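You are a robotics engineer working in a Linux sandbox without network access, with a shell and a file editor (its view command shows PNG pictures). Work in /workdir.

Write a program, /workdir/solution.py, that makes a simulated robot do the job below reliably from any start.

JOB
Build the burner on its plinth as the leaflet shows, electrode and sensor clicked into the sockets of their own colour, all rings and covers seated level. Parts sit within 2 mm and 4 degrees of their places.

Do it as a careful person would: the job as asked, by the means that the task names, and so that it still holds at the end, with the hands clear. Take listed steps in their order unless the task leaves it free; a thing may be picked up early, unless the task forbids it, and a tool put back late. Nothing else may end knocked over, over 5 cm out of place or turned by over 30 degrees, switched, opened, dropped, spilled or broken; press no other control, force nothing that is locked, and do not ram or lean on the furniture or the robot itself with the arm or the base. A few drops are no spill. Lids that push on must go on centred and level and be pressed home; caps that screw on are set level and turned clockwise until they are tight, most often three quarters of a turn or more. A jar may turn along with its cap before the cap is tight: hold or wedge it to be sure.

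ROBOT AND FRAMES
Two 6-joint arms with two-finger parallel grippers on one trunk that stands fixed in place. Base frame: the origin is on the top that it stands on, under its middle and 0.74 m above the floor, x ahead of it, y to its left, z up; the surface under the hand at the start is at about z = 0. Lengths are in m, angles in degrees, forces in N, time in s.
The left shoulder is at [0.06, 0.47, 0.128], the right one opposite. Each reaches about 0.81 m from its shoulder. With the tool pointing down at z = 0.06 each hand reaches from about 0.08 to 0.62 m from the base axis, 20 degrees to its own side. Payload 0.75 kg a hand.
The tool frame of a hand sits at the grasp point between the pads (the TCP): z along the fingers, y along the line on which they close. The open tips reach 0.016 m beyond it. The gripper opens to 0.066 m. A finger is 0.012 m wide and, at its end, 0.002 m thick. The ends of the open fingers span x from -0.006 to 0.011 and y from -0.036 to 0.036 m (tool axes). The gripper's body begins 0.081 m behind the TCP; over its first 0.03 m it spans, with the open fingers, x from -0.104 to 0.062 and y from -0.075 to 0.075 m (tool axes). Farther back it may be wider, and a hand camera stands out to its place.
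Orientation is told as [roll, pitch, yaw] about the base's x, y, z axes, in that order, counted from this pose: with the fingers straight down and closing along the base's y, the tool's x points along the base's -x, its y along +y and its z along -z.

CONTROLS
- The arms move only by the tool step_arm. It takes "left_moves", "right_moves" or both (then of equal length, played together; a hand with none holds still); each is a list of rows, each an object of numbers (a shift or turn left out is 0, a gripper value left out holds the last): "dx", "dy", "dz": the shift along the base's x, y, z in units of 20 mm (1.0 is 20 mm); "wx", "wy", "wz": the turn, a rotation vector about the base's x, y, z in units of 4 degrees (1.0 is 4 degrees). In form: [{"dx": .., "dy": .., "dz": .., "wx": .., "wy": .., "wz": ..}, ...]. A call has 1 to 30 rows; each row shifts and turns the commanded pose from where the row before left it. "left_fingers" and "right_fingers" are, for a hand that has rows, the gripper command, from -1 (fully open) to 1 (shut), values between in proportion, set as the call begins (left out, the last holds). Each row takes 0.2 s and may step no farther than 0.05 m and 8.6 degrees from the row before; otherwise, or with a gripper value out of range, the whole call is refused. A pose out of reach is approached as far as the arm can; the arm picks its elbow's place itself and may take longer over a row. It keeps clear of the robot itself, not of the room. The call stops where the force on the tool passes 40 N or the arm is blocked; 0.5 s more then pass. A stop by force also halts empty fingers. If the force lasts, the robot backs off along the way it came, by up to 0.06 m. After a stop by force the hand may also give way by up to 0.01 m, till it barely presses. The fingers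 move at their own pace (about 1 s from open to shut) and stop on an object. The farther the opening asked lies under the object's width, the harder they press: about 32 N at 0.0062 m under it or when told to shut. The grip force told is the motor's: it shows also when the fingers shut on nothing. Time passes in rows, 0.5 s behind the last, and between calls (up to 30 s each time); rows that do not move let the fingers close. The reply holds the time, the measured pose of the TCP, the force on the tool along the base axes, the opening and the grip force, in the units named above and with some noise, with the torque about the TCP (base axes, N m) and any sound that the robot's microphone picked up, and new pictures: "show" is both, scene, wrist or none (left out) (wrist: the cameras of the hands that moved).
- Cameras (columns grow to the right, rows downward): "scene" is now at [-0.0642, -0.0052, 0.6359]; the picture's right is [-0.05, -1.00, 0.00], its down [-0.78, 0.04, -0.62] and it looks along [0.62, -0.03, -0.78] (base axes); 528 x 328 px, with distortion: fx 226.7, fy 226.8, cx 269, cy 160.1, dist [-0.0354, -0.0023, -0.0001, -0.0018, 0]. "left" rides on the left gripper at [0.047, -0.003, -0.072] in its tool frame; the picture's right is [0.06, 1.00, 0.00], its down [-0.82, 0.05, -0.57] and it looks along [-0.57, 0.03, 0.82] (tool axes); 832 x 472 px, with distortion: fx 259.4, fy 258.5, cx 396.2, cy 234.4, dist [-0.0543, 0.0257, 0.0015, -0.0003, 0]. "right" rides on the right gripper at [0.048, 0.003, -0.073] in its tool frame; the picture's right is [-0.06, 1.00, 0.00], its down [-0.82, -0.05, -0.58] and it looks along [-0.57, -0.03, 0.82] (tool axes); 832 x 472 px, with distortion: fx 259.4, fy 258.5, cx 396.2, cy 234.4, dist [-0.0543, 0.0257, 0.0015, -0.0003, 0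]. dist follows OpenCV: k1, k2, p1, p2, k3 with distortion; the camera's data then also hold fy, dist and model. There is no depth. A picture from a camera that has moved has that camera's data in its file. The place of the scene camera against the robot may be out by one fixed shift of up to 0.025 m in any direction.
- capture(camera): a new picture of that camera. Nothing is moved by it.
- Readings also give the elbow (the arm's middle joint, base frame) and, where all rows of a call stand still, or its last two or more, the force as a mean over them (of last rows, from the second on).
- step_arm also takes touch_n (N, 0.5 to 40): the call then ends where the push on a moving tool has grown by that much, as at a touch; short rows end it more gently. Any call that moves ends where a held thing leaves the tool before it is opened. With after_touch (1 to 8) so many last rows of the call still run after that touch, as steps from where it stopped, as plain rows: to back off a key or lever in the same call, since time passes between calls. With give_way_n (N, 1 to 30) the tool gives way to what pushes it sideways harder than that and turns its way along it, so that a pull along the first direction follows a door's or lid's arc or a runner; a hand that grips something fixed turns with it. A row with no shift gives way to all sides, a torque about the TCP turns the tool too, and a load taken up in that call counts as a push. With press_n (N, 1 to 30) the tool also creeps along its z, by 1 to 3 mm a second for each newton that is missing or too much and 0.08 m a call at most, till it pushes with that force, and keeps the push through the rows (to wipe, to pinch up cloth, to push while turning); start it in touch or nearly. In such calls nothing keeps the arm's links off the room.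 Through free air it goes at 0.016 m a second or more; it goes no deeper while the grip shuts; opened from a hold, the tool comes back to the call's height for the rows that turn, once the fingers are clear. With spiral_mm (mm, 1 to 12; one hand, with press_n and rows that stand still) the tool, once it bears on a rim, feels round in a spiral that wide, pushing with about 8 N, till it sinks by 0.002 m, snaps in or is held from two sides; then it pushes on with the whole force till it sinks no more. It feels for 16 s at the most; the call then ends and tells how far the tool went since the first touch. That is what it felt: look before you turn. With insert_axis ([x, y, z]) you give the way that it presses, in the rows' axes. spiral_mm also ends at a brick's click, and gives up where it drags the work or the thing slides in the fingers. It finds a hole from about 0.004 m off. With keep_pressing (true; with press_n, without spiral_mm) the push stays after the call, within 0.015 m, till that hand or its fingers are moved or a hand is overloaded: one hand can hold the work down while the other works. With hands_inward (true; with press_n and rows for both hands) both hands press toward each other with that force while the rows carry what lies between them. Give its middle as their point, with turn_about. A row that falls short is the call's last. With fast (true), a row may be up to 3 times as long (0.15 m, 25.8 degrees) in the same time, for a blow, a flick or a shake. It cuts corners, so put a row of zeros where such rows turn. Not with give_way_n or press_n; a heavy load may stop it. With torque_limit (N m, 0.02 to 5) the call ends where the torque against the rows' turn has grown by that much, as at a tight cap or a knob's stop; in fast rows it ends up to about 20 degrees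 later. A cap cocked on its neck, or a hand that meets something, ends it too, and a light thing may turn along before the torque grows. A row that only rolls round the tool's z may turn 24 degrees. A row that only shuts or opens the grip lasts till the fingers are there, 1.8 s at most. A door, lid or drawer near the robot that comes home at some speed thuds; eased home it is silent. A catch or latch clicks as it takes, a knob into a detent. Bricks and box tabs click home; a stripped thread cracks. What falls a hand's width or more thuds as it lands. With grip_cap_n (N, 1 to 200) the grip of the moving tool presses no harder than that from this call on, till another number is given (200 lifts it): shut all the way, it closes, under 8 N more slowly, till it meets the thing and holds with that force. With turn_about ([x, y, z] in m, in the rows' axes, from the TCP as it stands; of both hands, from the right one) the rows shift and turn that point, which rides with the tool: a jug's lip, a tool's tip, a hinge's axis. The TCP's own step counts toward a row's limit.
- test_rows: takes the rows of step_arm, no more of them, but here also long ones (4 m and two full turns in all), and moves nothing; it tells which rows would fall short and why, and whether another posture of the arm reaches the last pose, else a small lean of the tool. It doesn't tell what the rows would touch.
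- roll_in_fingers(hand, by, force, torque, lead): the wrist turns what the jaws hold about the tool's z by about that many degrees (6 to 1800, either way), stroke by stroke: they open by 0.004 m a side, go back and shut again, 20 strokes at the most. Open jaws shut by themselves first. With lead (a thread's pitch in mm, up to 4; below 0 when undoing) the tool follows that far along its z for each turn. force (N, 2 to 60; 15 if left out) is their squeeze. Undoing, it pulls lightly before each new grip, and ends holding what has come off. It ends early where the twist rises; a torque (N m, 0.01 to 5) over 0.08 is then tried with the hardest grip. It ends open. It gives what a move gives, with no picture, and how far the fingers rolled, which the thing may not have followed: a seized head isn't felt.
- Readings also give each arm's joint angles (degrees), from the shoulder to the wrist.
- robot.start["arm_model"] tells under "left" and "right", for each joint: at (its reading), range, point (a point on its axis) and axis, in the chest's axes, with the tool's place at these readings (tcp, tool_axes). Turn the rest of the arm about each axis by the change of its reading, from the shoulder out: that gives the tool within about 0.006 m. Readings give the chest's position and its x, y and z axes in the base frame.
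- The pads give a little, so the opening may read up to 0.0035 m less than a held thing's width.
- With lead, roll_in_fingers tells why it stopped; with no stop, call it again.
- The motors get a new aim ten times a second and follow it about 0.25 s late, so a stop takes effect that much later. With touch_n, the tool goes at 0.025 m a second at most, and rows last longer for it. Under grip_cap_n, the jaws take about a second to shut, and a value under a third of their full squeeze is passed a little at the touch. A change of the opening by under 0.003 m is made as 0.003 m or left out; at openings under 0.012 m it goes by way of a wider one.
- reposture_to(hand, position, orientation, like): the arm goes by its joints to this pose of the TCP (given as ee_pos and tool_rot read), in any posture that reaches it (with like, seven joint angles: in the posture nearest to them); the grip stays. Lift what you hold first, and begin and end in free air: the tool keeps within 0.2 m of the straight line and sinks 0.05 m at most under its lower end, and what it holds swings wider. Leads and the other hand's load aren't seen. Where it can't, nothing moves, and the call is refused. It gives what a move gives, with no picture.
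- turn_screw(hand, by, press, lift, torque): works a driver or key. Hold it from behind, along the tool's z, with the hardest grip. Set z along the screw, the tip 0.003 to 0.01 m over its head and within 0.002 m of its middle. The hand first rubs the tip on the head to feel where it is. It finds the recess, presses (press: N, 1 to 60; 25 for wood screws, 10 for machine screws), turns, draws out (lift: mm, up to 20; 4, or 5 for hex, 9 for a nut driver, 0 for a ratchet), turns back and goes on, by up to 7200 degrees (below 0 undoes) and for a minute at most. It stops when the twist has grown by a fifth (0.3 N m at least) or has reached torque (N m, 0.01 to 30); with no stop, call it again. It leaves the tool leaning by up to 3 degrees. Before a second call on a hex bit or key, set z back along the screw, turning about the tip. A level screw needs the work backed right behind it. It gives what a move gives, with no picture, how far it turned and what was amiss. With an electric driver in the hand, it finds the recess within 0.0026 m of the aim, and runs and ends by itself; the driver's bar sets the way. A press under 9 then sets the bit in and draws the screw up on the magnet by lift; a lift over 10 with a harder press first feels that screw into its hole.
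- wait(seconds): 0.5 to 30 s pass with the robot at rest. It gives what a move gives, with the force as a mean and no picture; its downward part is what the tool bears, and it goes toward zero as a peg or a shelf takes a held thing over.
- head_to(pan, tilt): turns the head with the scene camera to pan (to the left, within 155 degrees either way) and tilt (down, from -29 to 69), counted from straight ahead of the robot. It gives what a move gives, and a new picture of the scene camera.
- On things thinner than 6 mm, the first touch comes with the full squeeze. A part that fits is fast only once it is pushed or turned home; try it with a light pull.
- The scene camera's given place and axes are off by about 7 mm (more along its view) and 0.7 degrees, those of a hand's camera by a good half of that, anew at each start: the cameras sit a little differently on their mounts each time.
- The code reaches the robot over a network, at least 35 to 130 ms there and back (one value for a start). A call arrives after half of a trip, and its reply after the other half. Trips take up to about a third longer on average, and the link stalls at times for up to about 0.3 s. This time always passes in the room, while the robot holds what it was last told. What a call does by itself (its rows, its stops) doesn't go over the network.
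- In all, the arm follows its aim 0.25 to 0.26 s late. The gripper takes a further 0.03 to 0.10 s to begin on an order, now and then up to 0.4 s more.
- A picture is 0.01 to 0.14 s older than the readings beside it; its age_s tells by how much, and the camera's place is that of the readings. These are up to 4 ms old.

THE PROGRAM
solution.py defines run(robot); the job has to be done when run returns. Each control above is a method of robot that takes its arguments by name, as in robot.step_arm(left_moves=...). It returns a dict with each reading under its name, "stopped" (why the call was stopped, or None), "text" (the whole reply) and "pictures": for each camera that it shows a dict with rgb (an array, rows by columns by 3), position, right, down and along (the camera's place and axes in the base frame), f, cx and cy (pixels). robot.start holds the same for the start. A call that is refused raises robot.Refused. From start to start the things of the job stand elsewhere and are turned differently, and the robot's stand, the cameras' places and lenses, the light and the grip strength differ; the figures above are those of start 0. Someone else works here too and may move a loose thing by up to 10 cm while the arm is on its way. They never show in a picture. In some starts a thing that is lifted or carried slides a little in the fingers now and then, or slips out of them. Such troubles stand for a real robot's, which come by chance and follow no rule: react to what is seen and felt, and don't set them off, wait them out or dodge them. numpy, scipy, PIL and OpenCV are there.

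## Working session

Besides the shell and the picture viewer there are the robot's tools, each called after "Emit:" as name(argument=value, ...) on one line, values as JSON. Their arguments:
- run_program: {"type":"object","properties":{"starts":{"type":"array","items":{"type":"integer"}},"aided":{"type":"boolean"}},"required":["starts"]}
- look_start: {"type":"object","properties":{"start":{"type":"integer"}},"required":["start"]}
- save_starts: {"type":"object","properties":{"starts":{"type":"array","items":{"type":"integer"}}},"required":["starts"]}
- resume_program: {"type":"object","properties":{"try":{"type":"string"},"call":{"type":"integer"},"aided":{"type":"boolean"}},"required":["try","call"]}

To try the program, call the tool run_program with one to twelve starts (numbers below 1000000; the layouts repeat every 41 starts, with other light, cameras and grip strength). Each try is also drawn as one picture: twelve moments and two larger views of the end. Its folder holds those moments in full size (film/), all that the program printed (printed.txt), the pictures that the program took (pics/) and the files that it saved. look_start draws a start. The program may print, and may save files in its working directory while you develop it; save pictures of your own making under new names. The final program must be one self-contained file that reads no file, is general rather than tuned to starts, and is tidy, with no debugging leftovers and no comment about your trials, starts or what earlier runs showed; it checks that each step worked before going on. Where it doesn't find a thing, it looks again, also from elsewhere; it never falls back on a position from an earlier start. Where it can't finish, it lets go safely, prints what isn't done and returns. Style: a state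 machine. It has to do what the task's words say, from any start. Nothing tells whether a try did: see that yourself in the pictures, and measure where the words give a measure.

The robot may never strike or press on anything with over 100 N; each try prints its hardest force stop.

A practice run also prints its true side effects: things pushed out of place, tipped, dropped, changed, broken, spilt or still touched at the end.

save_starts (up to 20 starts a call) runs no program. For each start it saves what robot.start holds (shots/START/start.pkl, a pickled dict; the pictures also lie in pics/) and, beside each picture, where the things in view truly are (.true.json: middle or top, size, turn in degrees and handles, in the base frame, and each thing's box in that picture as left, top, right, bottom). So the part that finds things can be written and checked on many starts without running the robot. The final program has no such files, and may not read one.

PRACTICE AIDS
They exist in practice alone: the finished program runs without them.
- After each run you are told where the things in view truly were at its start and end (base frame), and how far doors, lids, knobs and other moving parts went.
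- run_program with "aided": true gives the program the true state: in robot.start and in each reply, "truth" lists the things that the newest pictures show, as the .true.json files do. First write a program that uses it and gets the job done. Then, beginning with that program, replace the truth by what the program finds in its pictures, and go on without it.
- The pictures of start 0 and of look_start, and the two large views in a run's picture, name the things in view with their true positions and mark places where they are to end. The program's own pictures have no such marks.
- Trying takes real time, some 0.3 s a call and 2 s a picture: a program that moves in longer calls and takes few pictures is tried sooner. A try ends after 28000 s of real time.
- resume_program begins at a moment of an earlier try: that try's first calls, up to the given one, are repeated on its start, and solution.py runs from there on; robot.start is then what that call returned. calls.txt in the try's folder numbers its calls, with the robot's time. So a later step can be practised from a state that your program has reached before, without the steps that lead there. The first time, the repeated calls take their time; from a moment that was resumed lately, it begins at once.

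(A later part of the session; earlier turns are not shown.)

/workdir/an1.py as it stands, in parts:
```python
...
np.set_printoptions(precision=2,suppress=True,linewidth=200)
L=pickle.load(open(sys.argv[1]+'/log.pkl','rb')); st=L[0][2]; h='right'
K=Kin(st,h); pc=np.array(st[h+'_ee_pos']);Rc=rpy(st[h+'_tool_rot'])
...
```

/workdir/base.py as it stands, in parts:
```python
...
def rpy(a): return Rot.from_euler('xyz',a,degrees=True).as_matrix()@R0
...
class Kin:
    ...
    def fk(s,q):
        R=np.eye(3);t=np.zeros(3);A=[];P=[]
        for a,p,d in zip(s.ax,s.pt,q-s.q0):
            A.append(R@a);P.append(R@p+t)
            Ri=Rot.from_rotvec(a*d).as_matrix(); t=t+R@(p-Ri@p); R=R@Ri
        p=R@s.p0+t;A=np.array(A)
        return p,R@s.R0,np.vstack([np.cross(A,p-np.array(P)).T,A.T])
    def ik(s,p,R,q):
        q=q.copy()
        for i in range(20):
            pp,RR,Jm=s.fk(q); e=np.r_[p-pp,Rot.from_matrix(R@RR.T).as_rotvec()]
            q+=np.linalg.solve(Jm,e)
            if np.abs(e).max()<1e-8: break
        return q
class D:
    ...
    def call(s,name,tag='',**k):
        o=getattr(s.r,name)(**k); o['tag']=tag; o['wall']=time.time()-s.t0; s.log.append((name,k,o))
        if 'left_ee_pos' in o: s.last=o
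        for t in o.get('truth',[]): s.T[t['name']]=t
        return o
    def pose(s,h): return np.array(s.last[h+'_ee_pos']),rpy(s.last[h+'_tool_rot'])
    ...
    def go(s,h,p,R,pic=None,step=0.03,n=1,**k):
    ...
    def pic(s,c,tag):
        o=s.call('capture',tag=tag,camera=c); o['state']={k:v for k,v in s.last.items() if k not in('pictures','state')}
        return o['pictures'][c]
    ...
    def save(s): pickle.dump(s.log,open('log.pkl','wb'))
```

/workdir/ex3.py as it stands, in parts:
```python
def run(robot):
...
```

```bash
cd /workdir; cat > lg.py <<'E'
import pickle,numpy as np,cv2,glob
def load(run):
    if not run.startswith('runs'): run=glob.glob(f'runs/{int(run):03d}_*')[0]
    return pickle.load(open(run+'/log.pkl','rb'))
def pics(L):
    out=[]
    for i,(n,k,o) in enumerate(L):
        for c,p in o.get('pictures',{}).items():
            if i>0: out.append(dict(p,cam=c,tag=o.get('tag'),i=i,o=o))
    return out
def tile(ims,cols,out='v/a.png',labels=None):
    ims=[np.ascontiguousarray(i if i.ndim==3 else np.dstack([i]*3)).astype(np.uint8) for i in ims]
    if labels is not None:
        for i,l in zip(ims,labels): cv2.putText(i,str(l),(3,14),0,0.5,(255,255,0),1)
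    H=max(i.shape[0] for i in ims);W=max(i.shape[1] for i in ims)
    ims=[np.pad(i,((0,H-i.shape[0]),(0,W-i.shape[1]),(0,0))) for i in ims]
    while len(ims)%cols: ims.append(ims[0]*0)
    cv2.imwrite(out,np.vstack([np.hstack(ims[i:i+cols]) for i in range(0,len(ims),cols)])[:,:,::-1])
def crop(im,u,v,w,h,sc,rot=True):
    M=np.array([[sc,0,w*sc/2-u*sc],[0,sc,h*sc/2-v*sc]],float)
    o=cv2.warpAffine(im,M,(int(w*sc),int(h*sc)),flags=cv2.INTER_CUBIC)
    return o[::-1,::-1] if rot else o
E
python3 -c "
from lg import *
P=pics(load('7'))
for j,p in enumerate(P): print(j,p['tag'],end='; ')
I=[2,3,6,7,8,9]
tile([crop(P[i]['rgb'],396,160,320,230,2) for i in I],3,labels=I)
"
```

```text
0 s; 1 plinth; 2 plinth; 3 plinth; 4 plinth; 5 plinth; 6 plinth; 7 plinth; 8 plinth; 9 plinth; 10 plinth; 11 spark electrode; 12 spark electrode; 13 spark electrode; 14 flame sensor; 15 flame sensor; 16 flame sensor; 17 black cover ring; 18 black cover ring; 19 small brass crown; 20 small brass crown; 21 small black cover; 22 small black cover; 23 spoked burner head; 24 spoked burner head; 25 spoked burner head; 26 spoked burner head; 27 brass flame ring; 28 brass flame ring; 29 brass flame ring; 30 brass flame ring; 31 tube; 32 tube; 
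```

View /workdir/v/a.png

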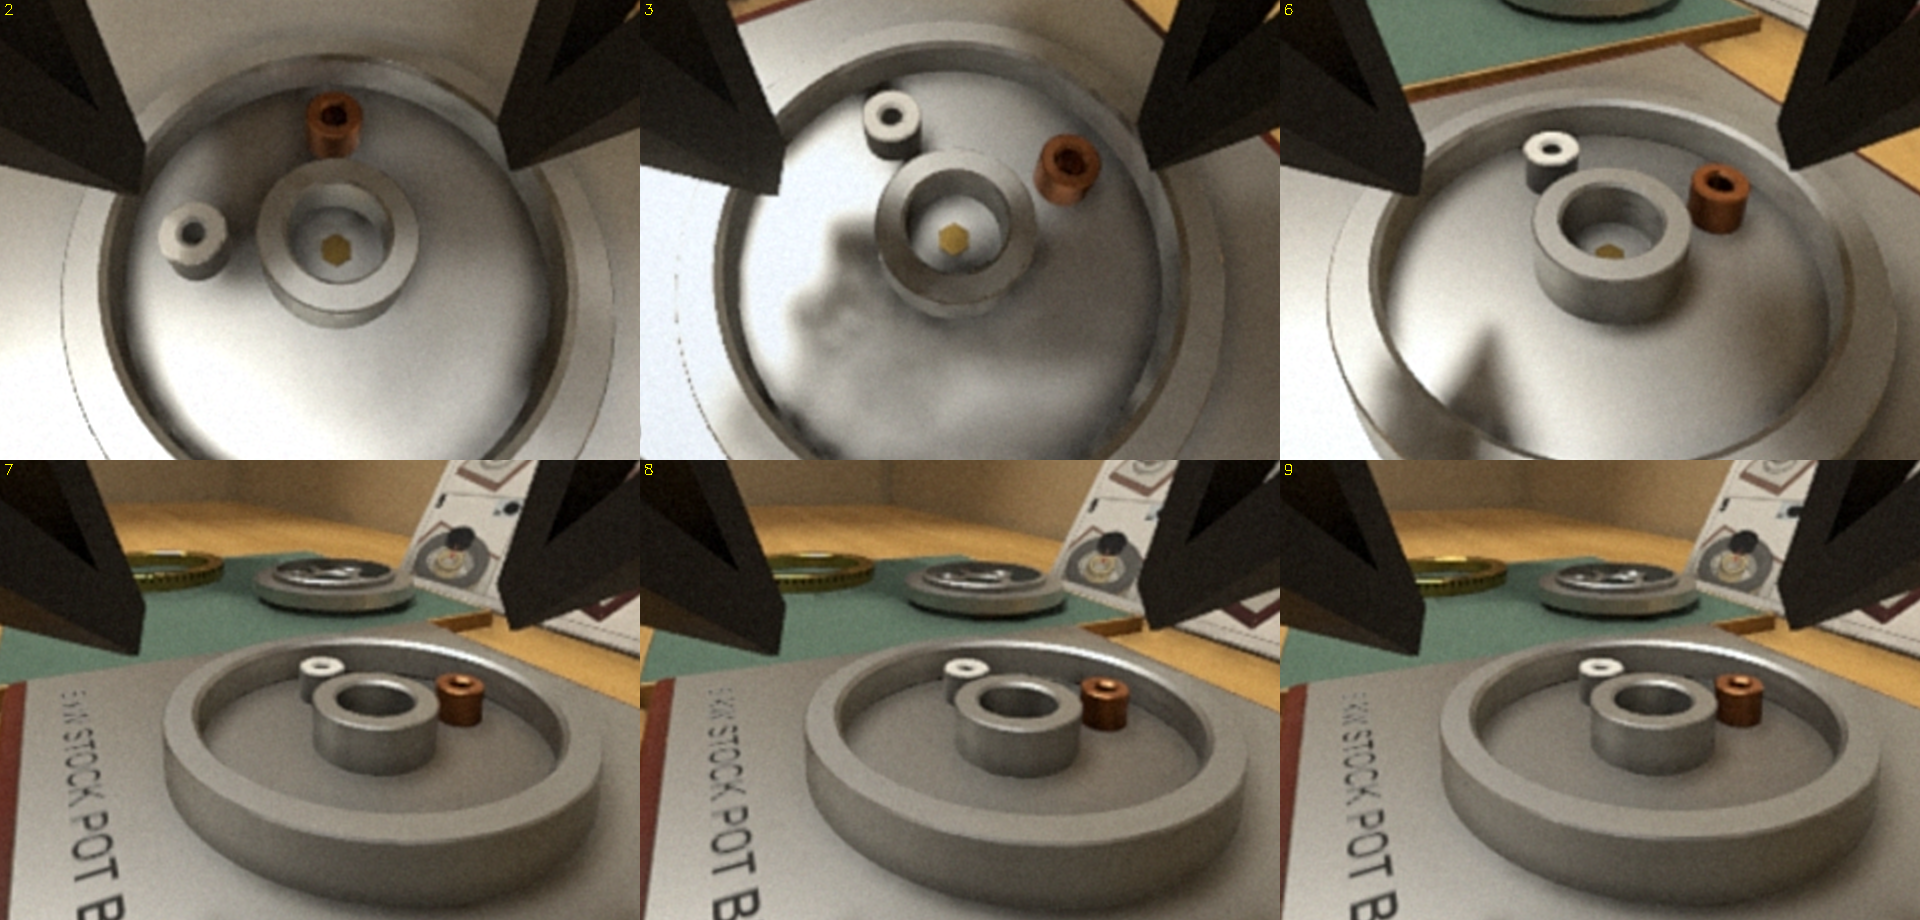

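```bash
cd /workdir; python3 -c "
from lg import *
L=load('7')
P=pics(L)
for i in range(P[7]['i']+1,P[9]['i']): 
    o=L[i][2]; print(i,o['stopped'],[l for l in o['text'].split('\n') if not l.startswith(('left','right_','chest','head','clock'))])
o=L[-2][2]; print([l for l in o['text'].split('\n') if not l.startswith(('left_','right_','chest','head','clock'))])
I=[11,12,13,14,15,16]
tile([crop(P[i]['rgb'],396,165,160,140,4) for i in I],3,labels=I)
I=[17,18,19,20,21,22,23,24,25,26,28,30]
tile([crop(P[i]['rgb'],396,155,*((300,220,1.6) if i in(17,18,23,24,25,26,28,30) else (150,110,3.2))) for i in I],4,'v/b.png',labels=I)
"
```

```text
27 None ["right hand out of reach, approached as far as the arm can: row 1 (row 1: the arm can't take that pose from this posture; short by 0.006 m and 4.0 degrees)", "right joints allow a turn about the tool's z of: [170.0, -200.0]"]
28 None ["right hand out of reach, approached as far as the arm can: row 1 (row 1: the arm can't take that pose from this posture; short by 0.006 m and 4.0 degrees)", "right joints allow a turn about the tool's z of: [190.0, -180.0]"]
29 None ['taken']
30 None ["right hand out of reach, approached as far as the arm can: row 1 (row 1: the arm can't take that pose from this posture; short by 0.007 m and 5.0 degrees)", "right joints allow a turn about the tool's z of: [180.0, -200.0]"]
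31 None ["right hand out of reach, approached as far as the arm can: row 1 (row 1: the arm can't take that pose from this posture; short by 0.006 m and 5.0 degrees)", "right joints allow a turn about the tool's z of: [170.0, -210.0]"]
["left hand out of reach, approached as far as the arm can: row 1 (row 1: the arm would meet the robot's body; short by 0.008 m and 6.0 degrees)", "left joints allow a turn about the tool's z of: [0.0, -150.0]"]
```

View /workdir/v/a.png

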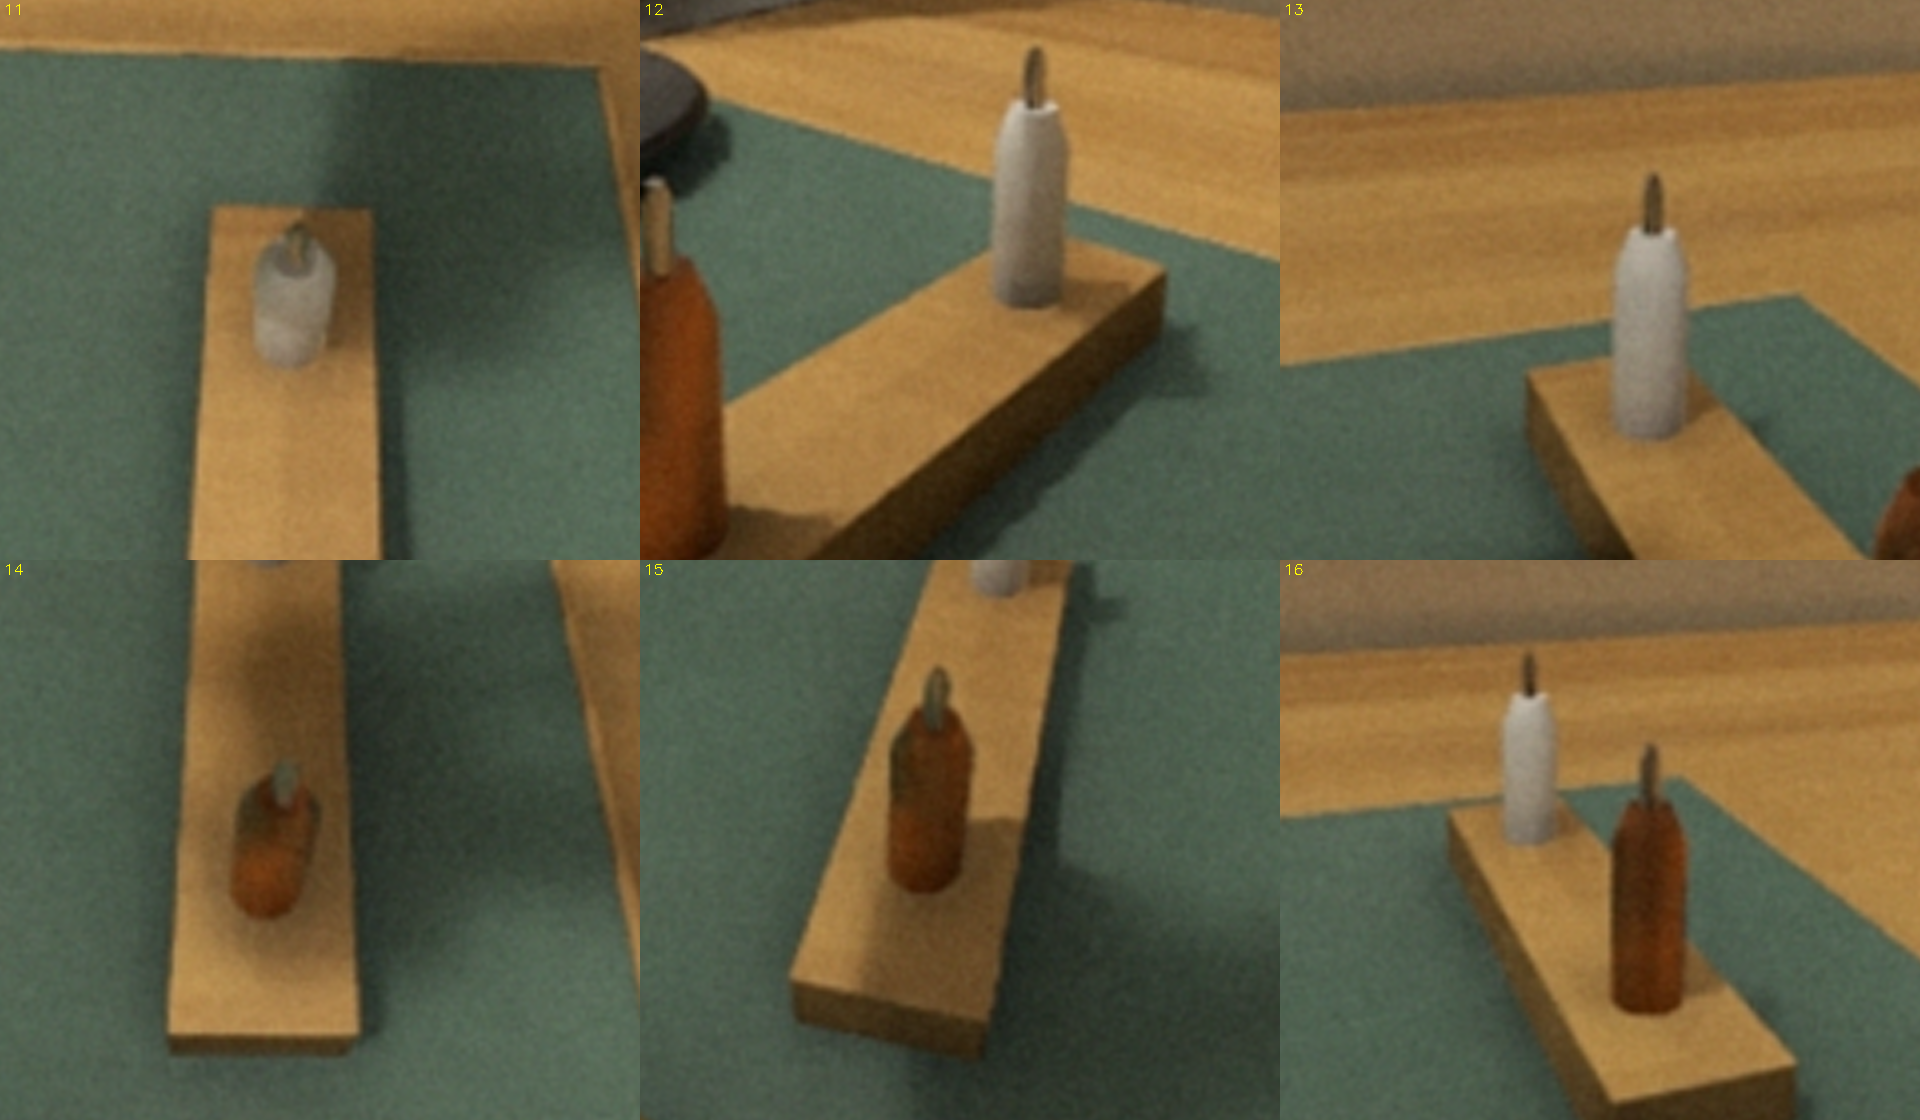

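View /workdir/v/b.png

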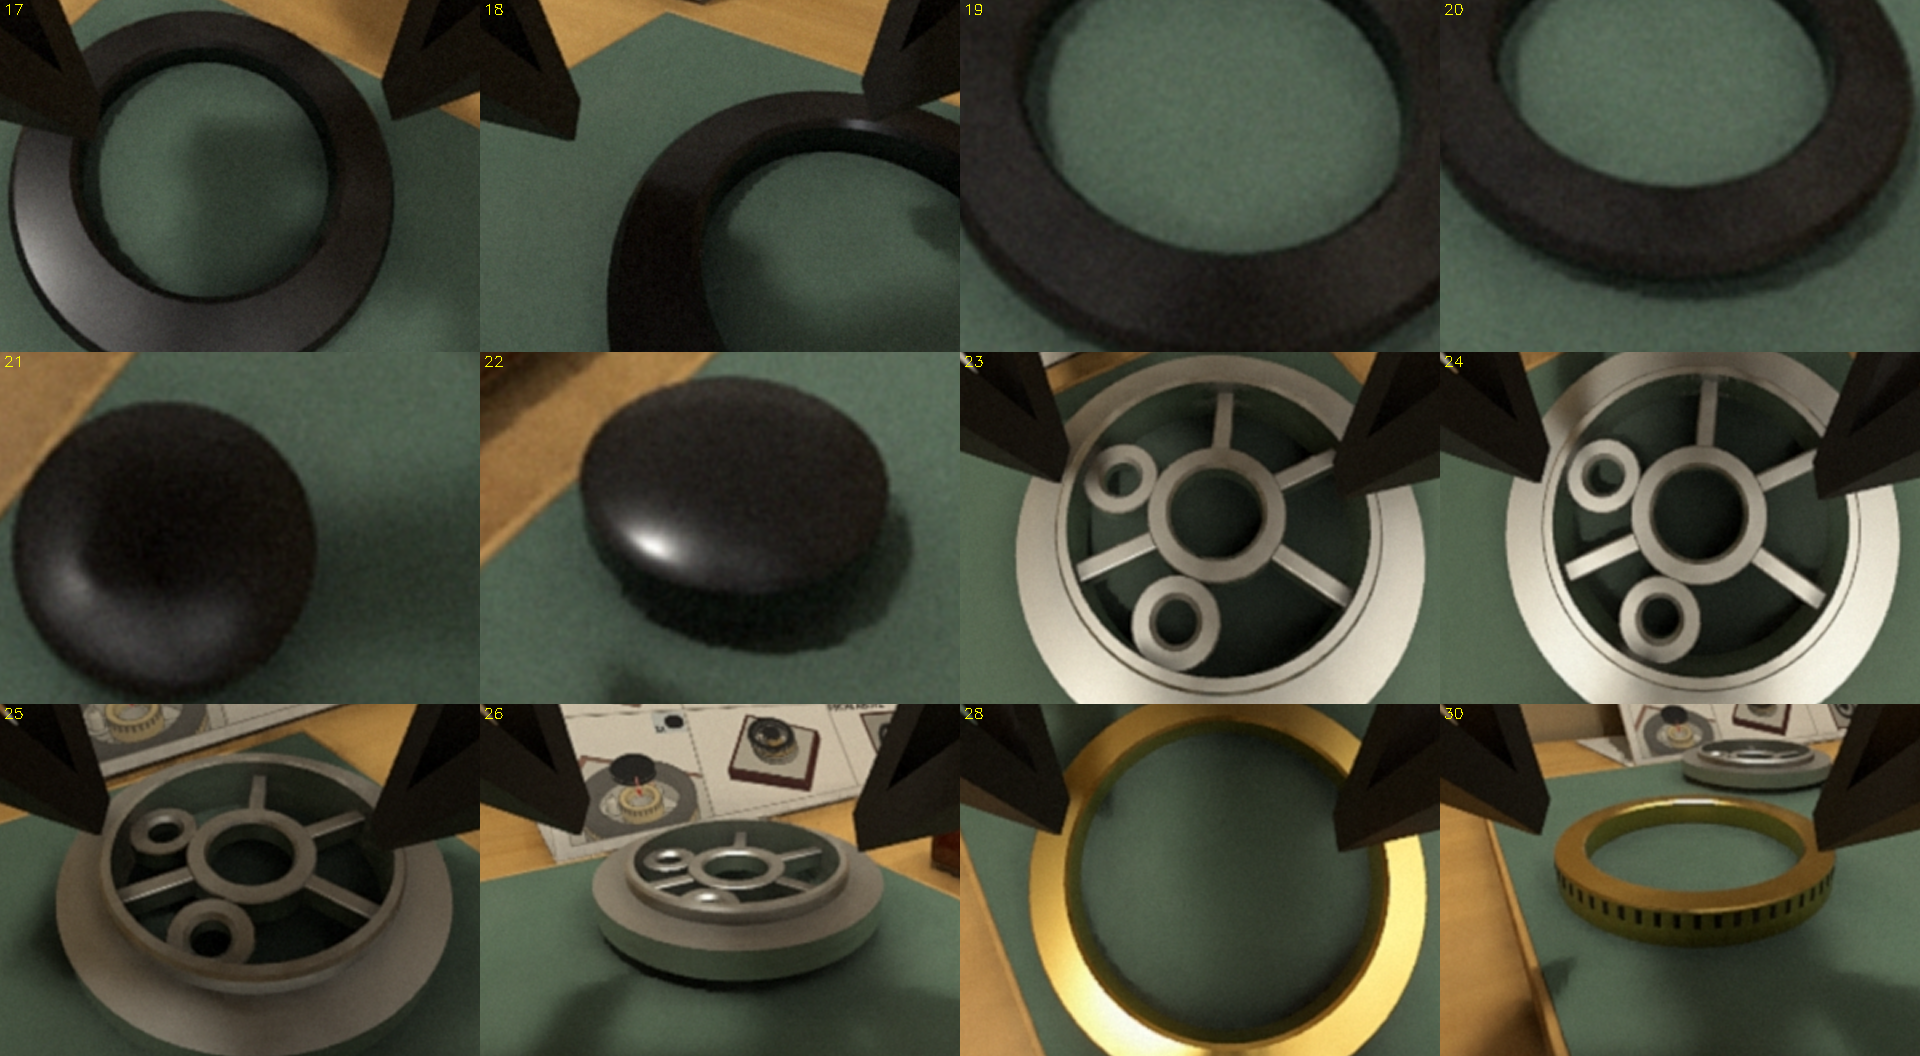

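```bash
cd /workdir; cat > geo.py <<'E'
# development tool: multi-view geometry measurement
import numpy as np, cv2
from scipy.spatial.transform import Rotation as Rot
from scipy.optimize import least_squares
from scipy.ndimage import map_coordinates
from lg import *
np.set_printoptions(precision=2,suppress=True,linewidth=170)
def T4(R,t):
    T=np.eye(4);T[:3,:3]=R;T[:3,3]=t;return T
def camT(p):
    R=Rot.from_matrix(np.array([p['right'],p['down'],p['along']]).T).as_matrix(); return T4(R,p['position'])
def objT(c,yaw,z=None):
    return T4(Rot.from_euler('z',yaw,degrees=True).as_matrix(),[c[0],c[1],c[2] if z is None else z])
def proj(p,Pc):
    x=Pc[...,0]/Pc[...,2];y=Pc[...,1]/Pc[...,2];k1,k2,p1,p2,k3=p['dist'];r2=x*x+y*y;d=1+r2*(k1+r2*(k2+r2*k3))
    return np.stack([p['f']*(x*d+2*p1*x*y+p2*(r2+2*x*x))+p['cx'],p['fy']*(y*d+p1*(r2+2*y*y)+2*p2*x*y)+p['cy']],-1)
def ray(p,uv):
    K=np.array([[p['f'],0,p['cx']],[0,p['fy'],p['cy']],[0,0,1]])
    n=cv2.undistortPointsIter(np.array(uv,float).reshape(-1,1,2),K,np.array(p['dist'],float),None,None,(3,50,1e-9)).reshape(-1,2)
    return np.c_[n,np.ones(len(n))]
def ap(T,P): return P@T[:3,:3].T+T[:3,3]
def pert(T,v):
    return T@T4(Rot.from_rotvec(v[3:]).as_matrix(),v[:3])
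def inside(prof,r,z):
    res=np.zeros(r.shape,bool); n=len(prof)
    for i in range(n):
        (r1,z1),(r2,z2)=prof[i],prof[(i+1)%n]
        if z1!=z2: res^=((z1>z)!=(z2>z))&(r<(r2-r1)*(z-z1)/(z2-z1)+r1)
    return res
def hidden(bodies,P,eye):
    d=eye-P; d/=np.linalg.norm(d,axis=1)[:,None]
    s=np.r_[np.arange(.0012,.012,.0008),np.arange(.012,.13,.002)]
    Q=P[:,None]+d[:,None]*s[None,:,None]; h=np.zeros(len(P),bool)
    for (cx,cy),prof in bodies:
        h|=inside(prof,np.hypot(Q[...,0]-cx,Q[...,1]-cy),Q[...,2]).any(1)
    return h
def circ(cx,cy,r,z,n):
    a=np.arange(n)*2*np.pi/n
    return np.c_[cx+r*np.cos(a),cy+r*np.sin(a),np.full(n,z)],np.c_[-np.sin(a),np.cos(a),np.zeros(n)]
def line(a,b,n):
    a=np.array(a,float);b=np.array(b,float);s=(np.arange(n)+.5)/n
    return a+s[:,None]*(b-a),np.tile((b-a)/np.linalg.norm(b-a),(n,1))
def pn(p,T,P,Tn):
    uv=proj(p,ap(T,P)); t=proj(p,ap(T,P+1e-4*Tn))-uv; t/=np.linalg.norm(t,axis=1)[:,None]+1e-12
    return uv,np.c_[t[:,1],-t[:,0]]
def samp(im,uv):
    return cv2.remap(im,uv[...,0].astype(np.float32),uv[...,1].astype(np.float32),cv2.INTER_CUBIC,borderMode=cv2.BORDER_REPLICATE)
def search(p,uv,n,rng):
    if 'im' not in p: p['im']=cv2.GaussianBlur(p['rgb'].astype(np.float32),(0,0),0.5)
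    s=np.arange(-rng-1,rng+1.01,.25); t=np.c_[-n[:,1],n[:,0]]
    pr=sum(samp(p['im'],uv[:,None]+n[:,None]*s[None,:,None]+k*t[:,None]) for k in(-1.5,-.5,.5,1.5))/4
    g=np.linalg.norm(pr[:,4:]-pr[:,:-4],axis=2); s=s[2:-2]
    pk=np.zeros_like(g); pk[:,1:-1]=np.where((g[:,1:-1]>g[:,2:])&(g[:,1:-1]>=g[:,:-2]),g[:,1:-1],0)
    i=np.argmax(np.sqrt(pk)*np.exp(-.5*(s/rng)**2),1).clip(1,len(s)-2); k=np.arange(len(uv))
    a,b,c=g[k,i-1],g[k,i],g[k,i+1]
    return s[i]+.25*np.clip(.5*(a-c)/(a-2*b+c-1e-9),-1,1),pk[k,i]
def fingermask(p):
    if 'fm' not in p:
        v=cv2.GaussianBlur(p['rgb'].max(2),(0,0),1.5); m=(v<p.get('thr',55)).astype(np.uint8)
        m=cv2.morphologyEx(m,cv2.MORPH_OPEN,np.ones((9,9)))
        n,l=cv2.connectedComponents(m); keep=set(l[-60:,:250].ravel())|set(l[-60:,-250:].ravel())|set(l[280:,0])|set(l[280:,-1]); keep.discard(0)
        m=np.isin(l,list(keep)).astype(np.uint8); m[:160]=0
        p['fm']=cv2.dilate(m,np.ones((13,13)))>0
    return p['fm']
def visible(p,T,P,bodies):
    Pc=ap(T,P);uv=proj(p,Pc);H,W=p['rgb'].shape[:2]
    ok=(Pc[:,2]>.02)&(uv[:,0]>4)&(uv[:,0]<W-5)&(uv[:,1]>4)&(uv[:,1]<H-5)&(np.abs(Pc[:,0])<1.9*Pc[:,2])&(np.abs(Pc[:,1])<1.2*Pc[:,2])
    if p['cam']!='scene': ok[ok]&=~fingermask(p)[uv[ok,1].astype(int),uv[ok,0].astype(int)]
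    return ok&~hidden(bodies,P,np.linalg.inv(T)[:3,3])
def coarse(p,T,P,Tn,bodies,rng=36):
    im=cv2.GaussianBlur(p['rgb'].astype(np.float32),(0,0),1.2); gx=cv2.Sobel(im,5,1,0)/8;gy=cv2.Sobel(im,5,0,1)/8
    m=np.linalg.norm(np.dstack([gx,gy]),axis=2)+4
    xx=(gx*gx).sum(2)/m**2;yy=(gy*gy).sum(2)/m**2;xy=(gx*gy).sum(2)/m**2
    C=np.pad(xx-yy,rng+2);S=np.pad(2*xy,rng+2);best=(-9,)
    ok=visible(p,T,P,bodies);P=P[ok];Tn=Tn[ok]
    for sc in np.arange(.88,1.13,.02):
      for rz in (-3,0,3):
        T1=T.copy();T1[:3,3]*=sc;T1=pert(T1,np.r_[0,0,0,0,0,np.radians(rz)]);uv,n=pn(p,T1,P,Tn);acc=0
        for (u,v),(a,b) in zip(np.round(uv).astype(int),n):
            if 0<=u<832 and 0<=v<472: acc=acc+C[v+2:v+2*rng+3,u+2:u+2*rng+3]*(a*a-b*b)+S[v+2:v+2*rng+3,u+2:u+2*rng+3]*2*a*b
        j=np.unravel_index(acc.argmax(),acc.shape)
        if acc.max()>best[0]: best=(acc.max(),T1,np.array([j[1]-rng,j[0]-rng]),uv.mean(0))
    _,T1,sh,c=best; a,b=ray(p,[c,c+sh]);a/=np.linalg.norm(a);b/=np.linalg.norm(b)
    return T4(Rot.from_rotvec(np.cross(a,b)).as_matrix(),[0,0,0])@T1
def ba(views,Ts,model,par,free,rngs=(4,3,2,1.5,1.5),fixpose=False):
    """model(par)->(list of (P,T), bodies); par in mm"""
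    for rng in rngs:
        F,B=model(par);P=np.vstack([f[0] for f in F]);Tn=np.vstack([f[1] for f in F]);obs=[]
        gid=np.concatenate([[i]*len(f[0]) for i,f in enumerate(F)])
        for p,T in zip(views,Ts):
            ok=np.where(visible(p,T,P,B))[0];uv,n=pn(p,T,P[ok],Tn[ok]);d,g=search(p,uv,n,rng);k=g>5
            obs.append((ok[k],(uv+n*d[:,None])[k],n[k],np.sqrt(np.minimum(g[k],30)/30)))
        def res(x):
            q=dict(par);q.update(zip(free,x[:len(free)]));P=np.vstack([f[0] for f in model(q)[0]]);r=[]
            for j,(p,T,(ok,uv,n,w)) in enumerate(zip(views,Ts,obs)):
                v=x[len(free)+6*j:][:6]*np.r_[[1e-3]*3,[.01]*3]
                r.append(((proj(p,ap(pert(T,v),P[ok]))-uv)*n).sum(1)*w)
            return np.concatenate(r+[(x[:len(free)]-[par[k] for k in free])*.3,x[len(free):]*(100 if fixpose else .02)])
        s=least_squares(res,np.r_[[par[k] for k in free],np.zeros(6*len(views))],loss='soft_l1',f_scale=.3,max_nfev=15)
        par=dict(par);par.update(zip(free,s.x[:len(free)]))
        Ts=[pert(T,s.x[len(free)+6*j:][:6]*np.r_[[1e-3]*3,[.01]*3]) for j,T in enumerate(Ts)]
    print('med res',np.median(np.abs(s.fun)).round(3),{k:round(float(par[k]),2) for k in free})
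    return Ts,par
def overlay(p,T,model,par,w,h,sc,c=(0,0,0)):
    F,B=model(par);P=np.vstack([f[0] for f in F]);ok=visible(p,T,P,B);uv=proj(p,ap(T,P[ok]));u,v=proj(p,ap(T,np.array(c,float)))
    im=np.ascontiguousarray(crop(p['rgb'],u,v,w,h,sc,False))
    for a in uv: cv2.circle(im,(int(((a[0]-u+w/2)*sc)*16),int(((a[1]-v+h/2)*sc)*16)),14,(0,255,255),-1,cv2.LINE_AA,4)
    return im[::-1,::-1]
E
cat > g_pl.py <<'E'
from geo import *
import pickle
par=dict(R=60,Ri=51.5,Ri2=50,zc=43.5,zt=45,zp=31,zf=31,r=18,ri=12,ri2=10.5,zc2=43.5,zh=45,s=7,si=3,s2=7,si2=3,zs=45,zs2=45,wx=-34,wy=0,cx=0,cy=34,a=100,b=95,zb=30)
def model(q):
    m={k:v/1000 for k,v in q.items()};g=type('o',(),m);F=[]
    for r,z,n in((g.R,g.zt,90),(g.Ri,g.zt,80),(g.Ri2,g.zc,80),(g.R,g.zp,90),(g.Ri2,g.zf,80),(g.r,g.zh,40),(g.ri,g.zh,30),(g.r,g.zf,40)): F.append(circ(0,0,r,z,n))
    for x,y,s,si,zs in((g.wx,g.wy,g.s,g.si,g.zs),(g.cx,g.cy,g.s2,g.si2,g.zs2)):
        F+=[circ(x,y,s,zs,24),circ(x,y,si,zs,12),circ(x,y,s,g.zf,24)]
    for a,z in((g.a,g.zb),(g.b,g.zp)):
        c=[(a,a,z),(-a,a,z),(-a,-a,z),(a,-a,z)]
        F+=[line(c[i],c[(i+1)%4],30) for i in range(4)]
    B=[((0,0),[(g.R,0.02),(g.R,g.zt),(g.Ri,g.zt),(g.Ri2,g.zc),(g.Ri2,0.02)]),((0,0),[(g.r,.02),(g.r,g.zh),(g.ri,g.zh),(g.ri,.02)]),((g.wx,g.wy),[(g.s,.02),(g.s,g.zs),(-1,g.zs),(-1,.02)]),((g.cx,g.cy),[(g.s2,.02),(g.s2,g.zs2),(-1,g.zs2),(-1,.02)])]
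    return F,B
if __name__=='__main__':
    P=pics(load('7'));V=[P[i] for i in(1,2,3,4,5,6,7,10)]
    O=objT([.3,-.02,0],-90);F,B=model(par)
    Ts=[coarse(p,np.linalg.inv(camT(p))@O,np.vstack([f[0] for f in F]),np.vstack([f[1] for f in F]),B) for p in V]
    Ts,par=ba(V,Ts,model,par,[],(8,6,4))
    Ts,par=ba(V,Ts,model,par,[k for k in par if k not in('R','zt')],(6,5,4,3,2,1.5,1.5))
    pickle.dump((Ts,par),open('pl.pkl','wb'))
    for p,T in zip(V,Ts):
        C=O@np.linalg.inv(T);C0=camT(p);print(1000*(C[:3,3]-C0[:3,3]),Rot.from_matrix(C[:3,:3]@C0[:3,:3].T).as_rotvec(degrees=True))
    tile([overlay(V[i],Ts[i],model,par,330,240,2.5,(0,0,.04)) for i in(0,2,5,6)],2)
E
time python3 g_pl.py
```

```text
med res 0.931 {}
med res 0.305 {'Ri': 52.42, 'Ri2': 52.26, 'zc': 45.48, 'zp': 29.42, 'zf': 30.51, 'r': 18.16, 'ri': 12.55, 'ri2': 10.5, 'zc2': 43.5, 'zh': 44.84, 's': 7.47, 'si': 2.65, 's2': 7.52, 'si2': 3.63, 'zs': 42.28, 'zs2': 42.07, 'wx': -33.21, 'wy': 0.02, 'cx': -0.09, 'cy': 33.32, 'a': 102.48, 'b': 98.04, 'zb': 24.93}
[-1.78  3.88 -2.56] [-0.75 -3.22  2.6 ]
[-2.5   3.94 -4.51] [-0.99 -3.28  3.1 ]
[-1.13  3.36 -3.27] [ 0.01 -3.29  3.71]
[-3.95  4.39 -0.5 ] [ 0.28 -3.54  2.33]
[-3.45  3.46 -3.8 ] [-0.96 -2.88  3.28]
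[-2.51  5.66 -1.43] [-0.8  -3.86  3.84]
[-12.39   3.7    0.08] [ 1.56 -2.54  1.72]
[-3.37  3.92 -2.6 ] [ 0.08 -2.21  1.65]
real	0m10.260s
user	0m15.594s
sys	0m0.215s
```

View /workdir/v/a.png

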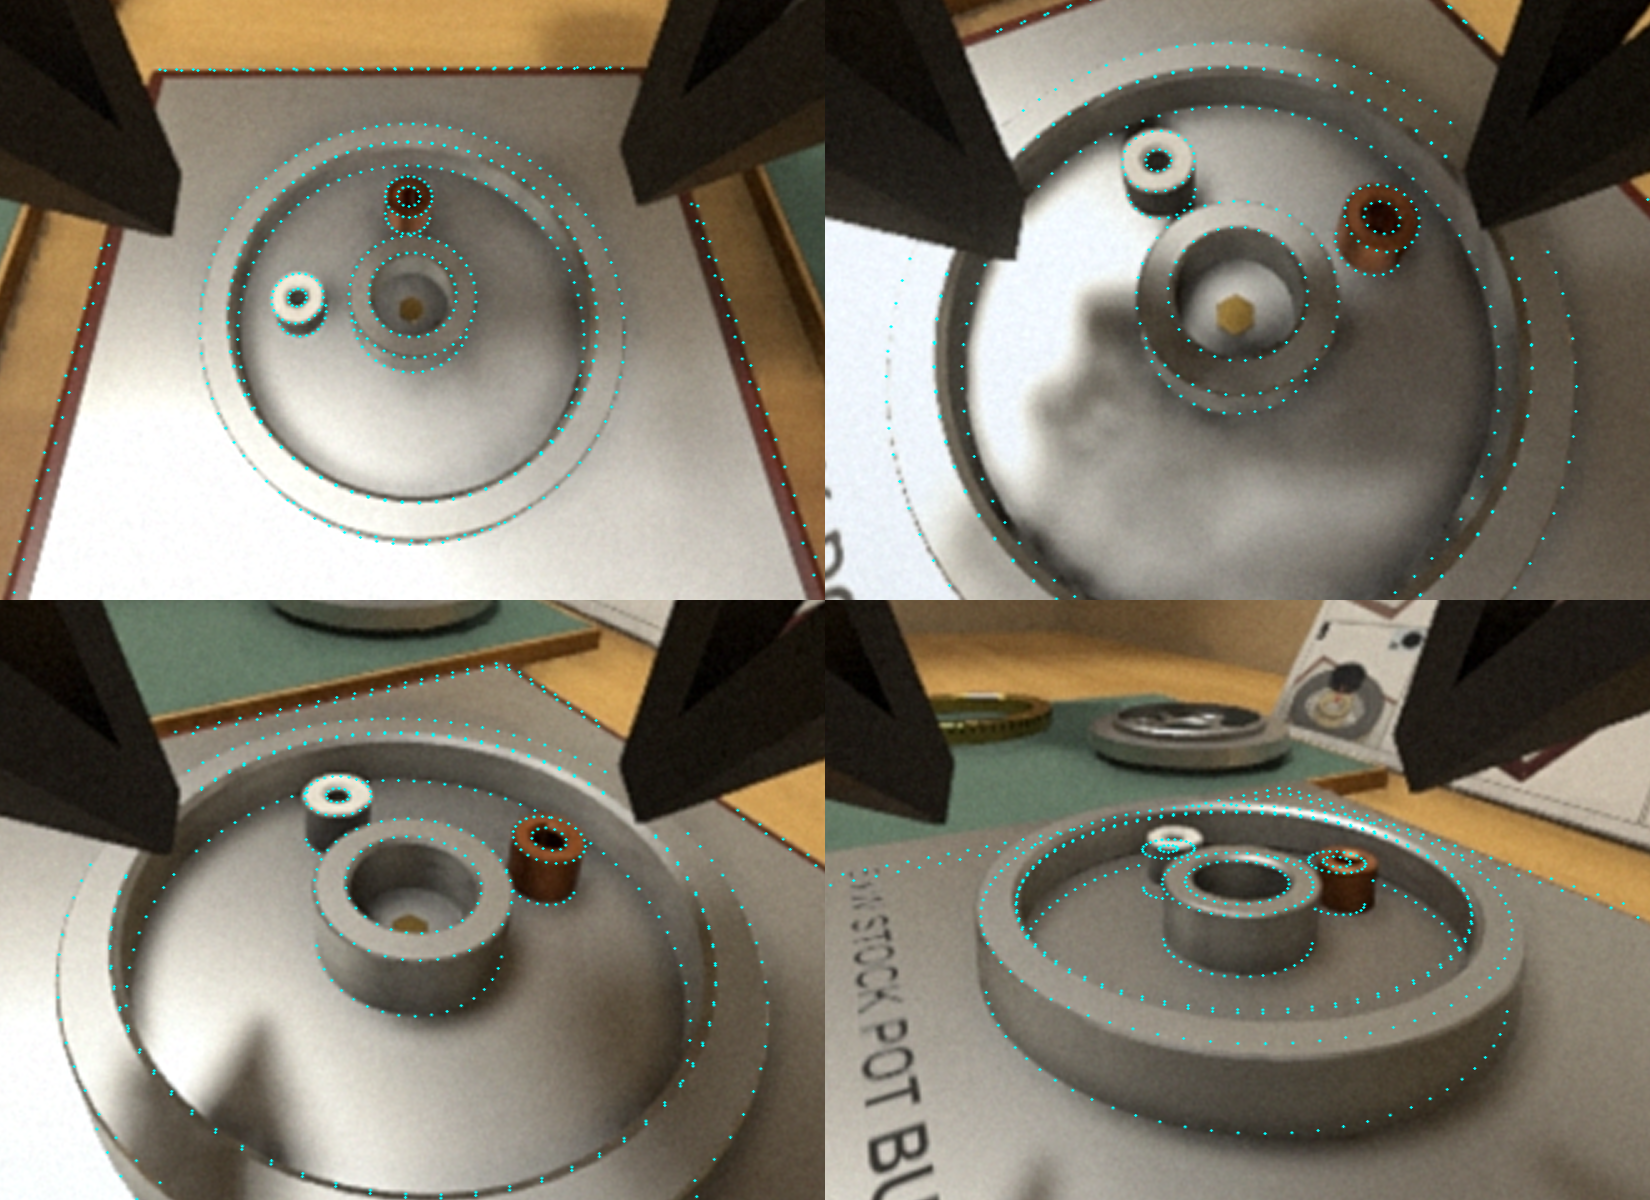

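```bash
cd /workdir; cat > g_pl2.py <<'E'
from geo import *
from g_pl import model
import pickle
Ts,par=pickle.load(open('pl.pkl','rb'))
P=pics(load('7'));V=[P[i] for i in(1,2,3,4,5,6,7,10)]
k=100/102.5
for n in par: par[n]=45+(par[n]-45)*k if n[0]=='z' else par[n]*k
par.update(Ri=52,Ri2=50.3,zc=43,a=100,b=96,zb=28,zp=30,zf=31)
O=objT([.3,-.02,0],-90);F,B=model(par)
E=T4(Rot.from_rotvec([-.5,-3.3,3],degrees=True).as_matrix(),[0,0,0])
def fix(p):
    C=camT(p);C[:3,:3]=E[:3,:3]@C[:3,:3];C[:3,3]+=[-.0025,.004,-.003];return np.linalg.inv(C)@O
Ts=[coarse(p,fix(p),np.vstack([f[0] for f in F]),np.vstack([f[1] for f in F]),B,12) for p in V]
Ts,par=ba(V,Ts,model,par,[],(4,3,3))
Ts,par=ba(V,Ts,model,par,[k for k in par if k not in('a','zt')],(4,3,3,2,2,1.5,1.5,1.5))
pickle.dump((Ts,par),open('pl2.pkl','wb'))
for p,T in zip(V,Ts):
    C=O@np.linalg.inv(T);C0=camT(p);print(1000*(C[:3,3]-C0[:3,3]),Rot.from_matrix(C[:3,:3]@C0[:3,:3].T).as_rotvec(degrees=True))
tile([overlay(V[0],Ts[0],model,par,330,200,2.5,(0,0.03,.04)),overlay(V[6],Ts[6],model,par,275,166,3,(0,0,.04)),overlay(V[6],Ts[6],model,par,110,66,7.5,(-.01,0.01,.04)),overlay(V[2],Ts[2],model,par,138,83,6,(-.01,0.01,.04))],2)
E
time python3 g_pl2.py
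```

```text
med res 0.521 {}
med res 0.194 {'R': 58.97, 'Ri': 51.86, 'Ri2': 50.46, 'zc': 43.28, 'zp': 27.25, 'zf': 31.83, 'r': 18.15, 'ri': 12.42, 'ri2': 10.24, 'zc2': 43.54, 'zh': 44.74, 's': 7.43, 'si': 2.63, 's2': 7.51, 'si2': 3.46, 'zs': 42.45, 'zs2': 42.35, 'wx': -32.81, 'wy': -0.11, 'cx': -0.02, 'cy': 32.66, 'b': 99.98, 'zb': 27.22}
[-2.47  4.54 -5.13] [-0.93 -3.62  2.45]
[-2.43  4.24 -5.78] [-1.11 -3.44  2.99]
[-2.17  5.86 -4.1 ] [-0.87 -3.61  3.01]
[-3.59  7.08 -1.11] [-0.7  -3.42  2.96]
[-3.8   3.46 -5.38] [-1.13 -3.27  3.03]
[-1.83  6.76 -2.54] [-0.75 -3.78  3.73]
[-4.6   8.42 -0.35] [-0.72 -3.2   4.46]
[-6.45  6.34 -4.64] [-0.74 -3.28  1.35]
real	0m10.869s
user	0m17.775s
sys	0m0.146s
```

View /workdir/v/a.png

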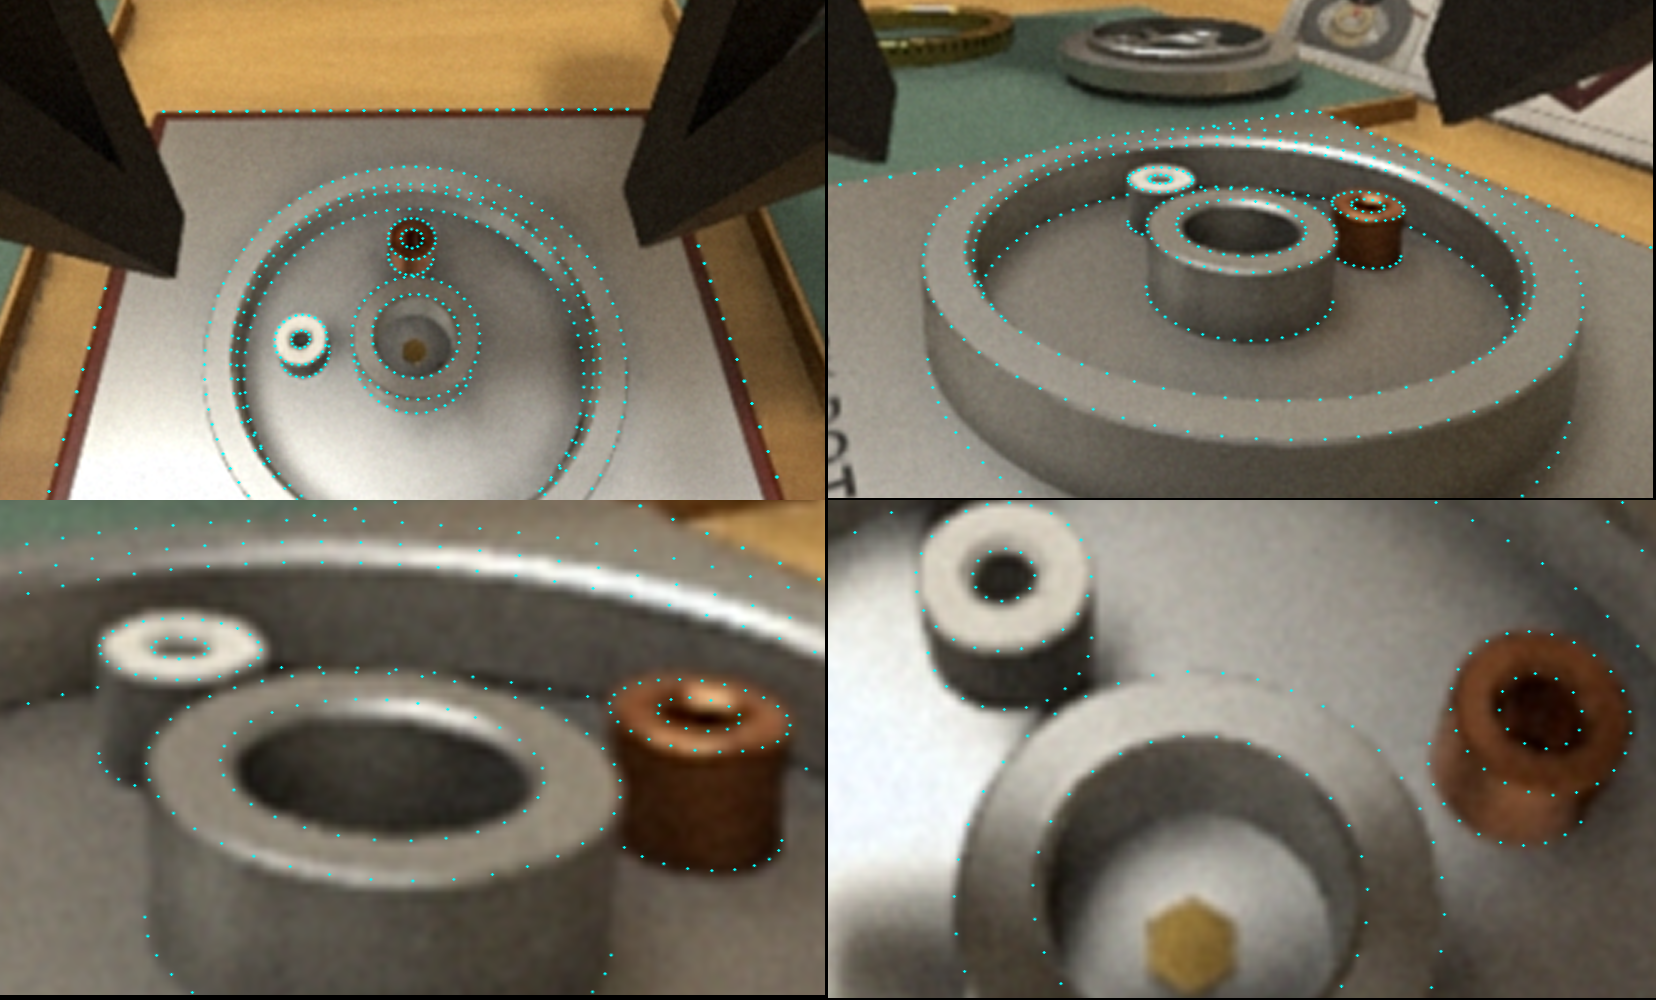

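```bash
cd /workdir; cat > ex4.py <<'E'
def run(robot):
    d=D(robot); h='right'; K=Kin(robot.start,h); rec=[]
    def qm():
        return K.ik(*d.pose(h),np.radians(np.array(d.last[h+'_joint angles'])[J]))
    try:
        d.go('left',[0.30,0.35,0.28],rpy([0,0,0]))
        d.go('right',[0.30,-0.02,0.2],rpy([0,0,50]))
        d.go('right',[0.30,-0.02,0.11],rpy([0,0,50]),n=2)
        q0=qm(); cur=[np.zeros(6)]
        def seq(tag,L):
            rows=[]
            for c in L:
                c=np.array(c,float); pa,Ra,_=K.fk(q0+np.radians(cur[0])); pb,Rb,_=K.fk(q0+np.radians(c)); cur[0]=c
                rows.append(dict(zip(('dx','dy','dz','wx','wy','wz'),np.r_[(pb-pa)/.02,Rot.from_matrix(Rb@Ra.T).as_rotvec(degrees=True)/4].tolist())))
            o=d.call('step_arm',right_moves=rows); rec.append((tag,cur[0].copy(),np.degrees(qm()-q0),np.array(o[h+'_contact_force']),np.array(o[h+'_ee_pos'])))
        S=np.array([.5,-1.3,-1,1,1,1])
        for a in np.r_[np.arange(.15,1.51,.15),np.arange(1.35,-1.51,-.15),np.arange(-1.35,1.51,.15)]: seq('ramp',[a*S])
        rng=np.random.default_rng(0); W=np.array([.35,1.3,.7,.7,.5,.5])
        for amp,n in((1.3,8),(2,12)):
          for i in range(8):
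            c=rng.uniform(-.6,.6,6)
            seq(f'dither{amp}',[c+W*amp*(1-.7*k/n)*(-1)**k for k in range(n)]+[c])
    finally:
        pickle.dump(rec,open('rec.pkl','wb')); d.save()
E
cat base.py ex4.py > solution.py
```

```text
(no output)
```

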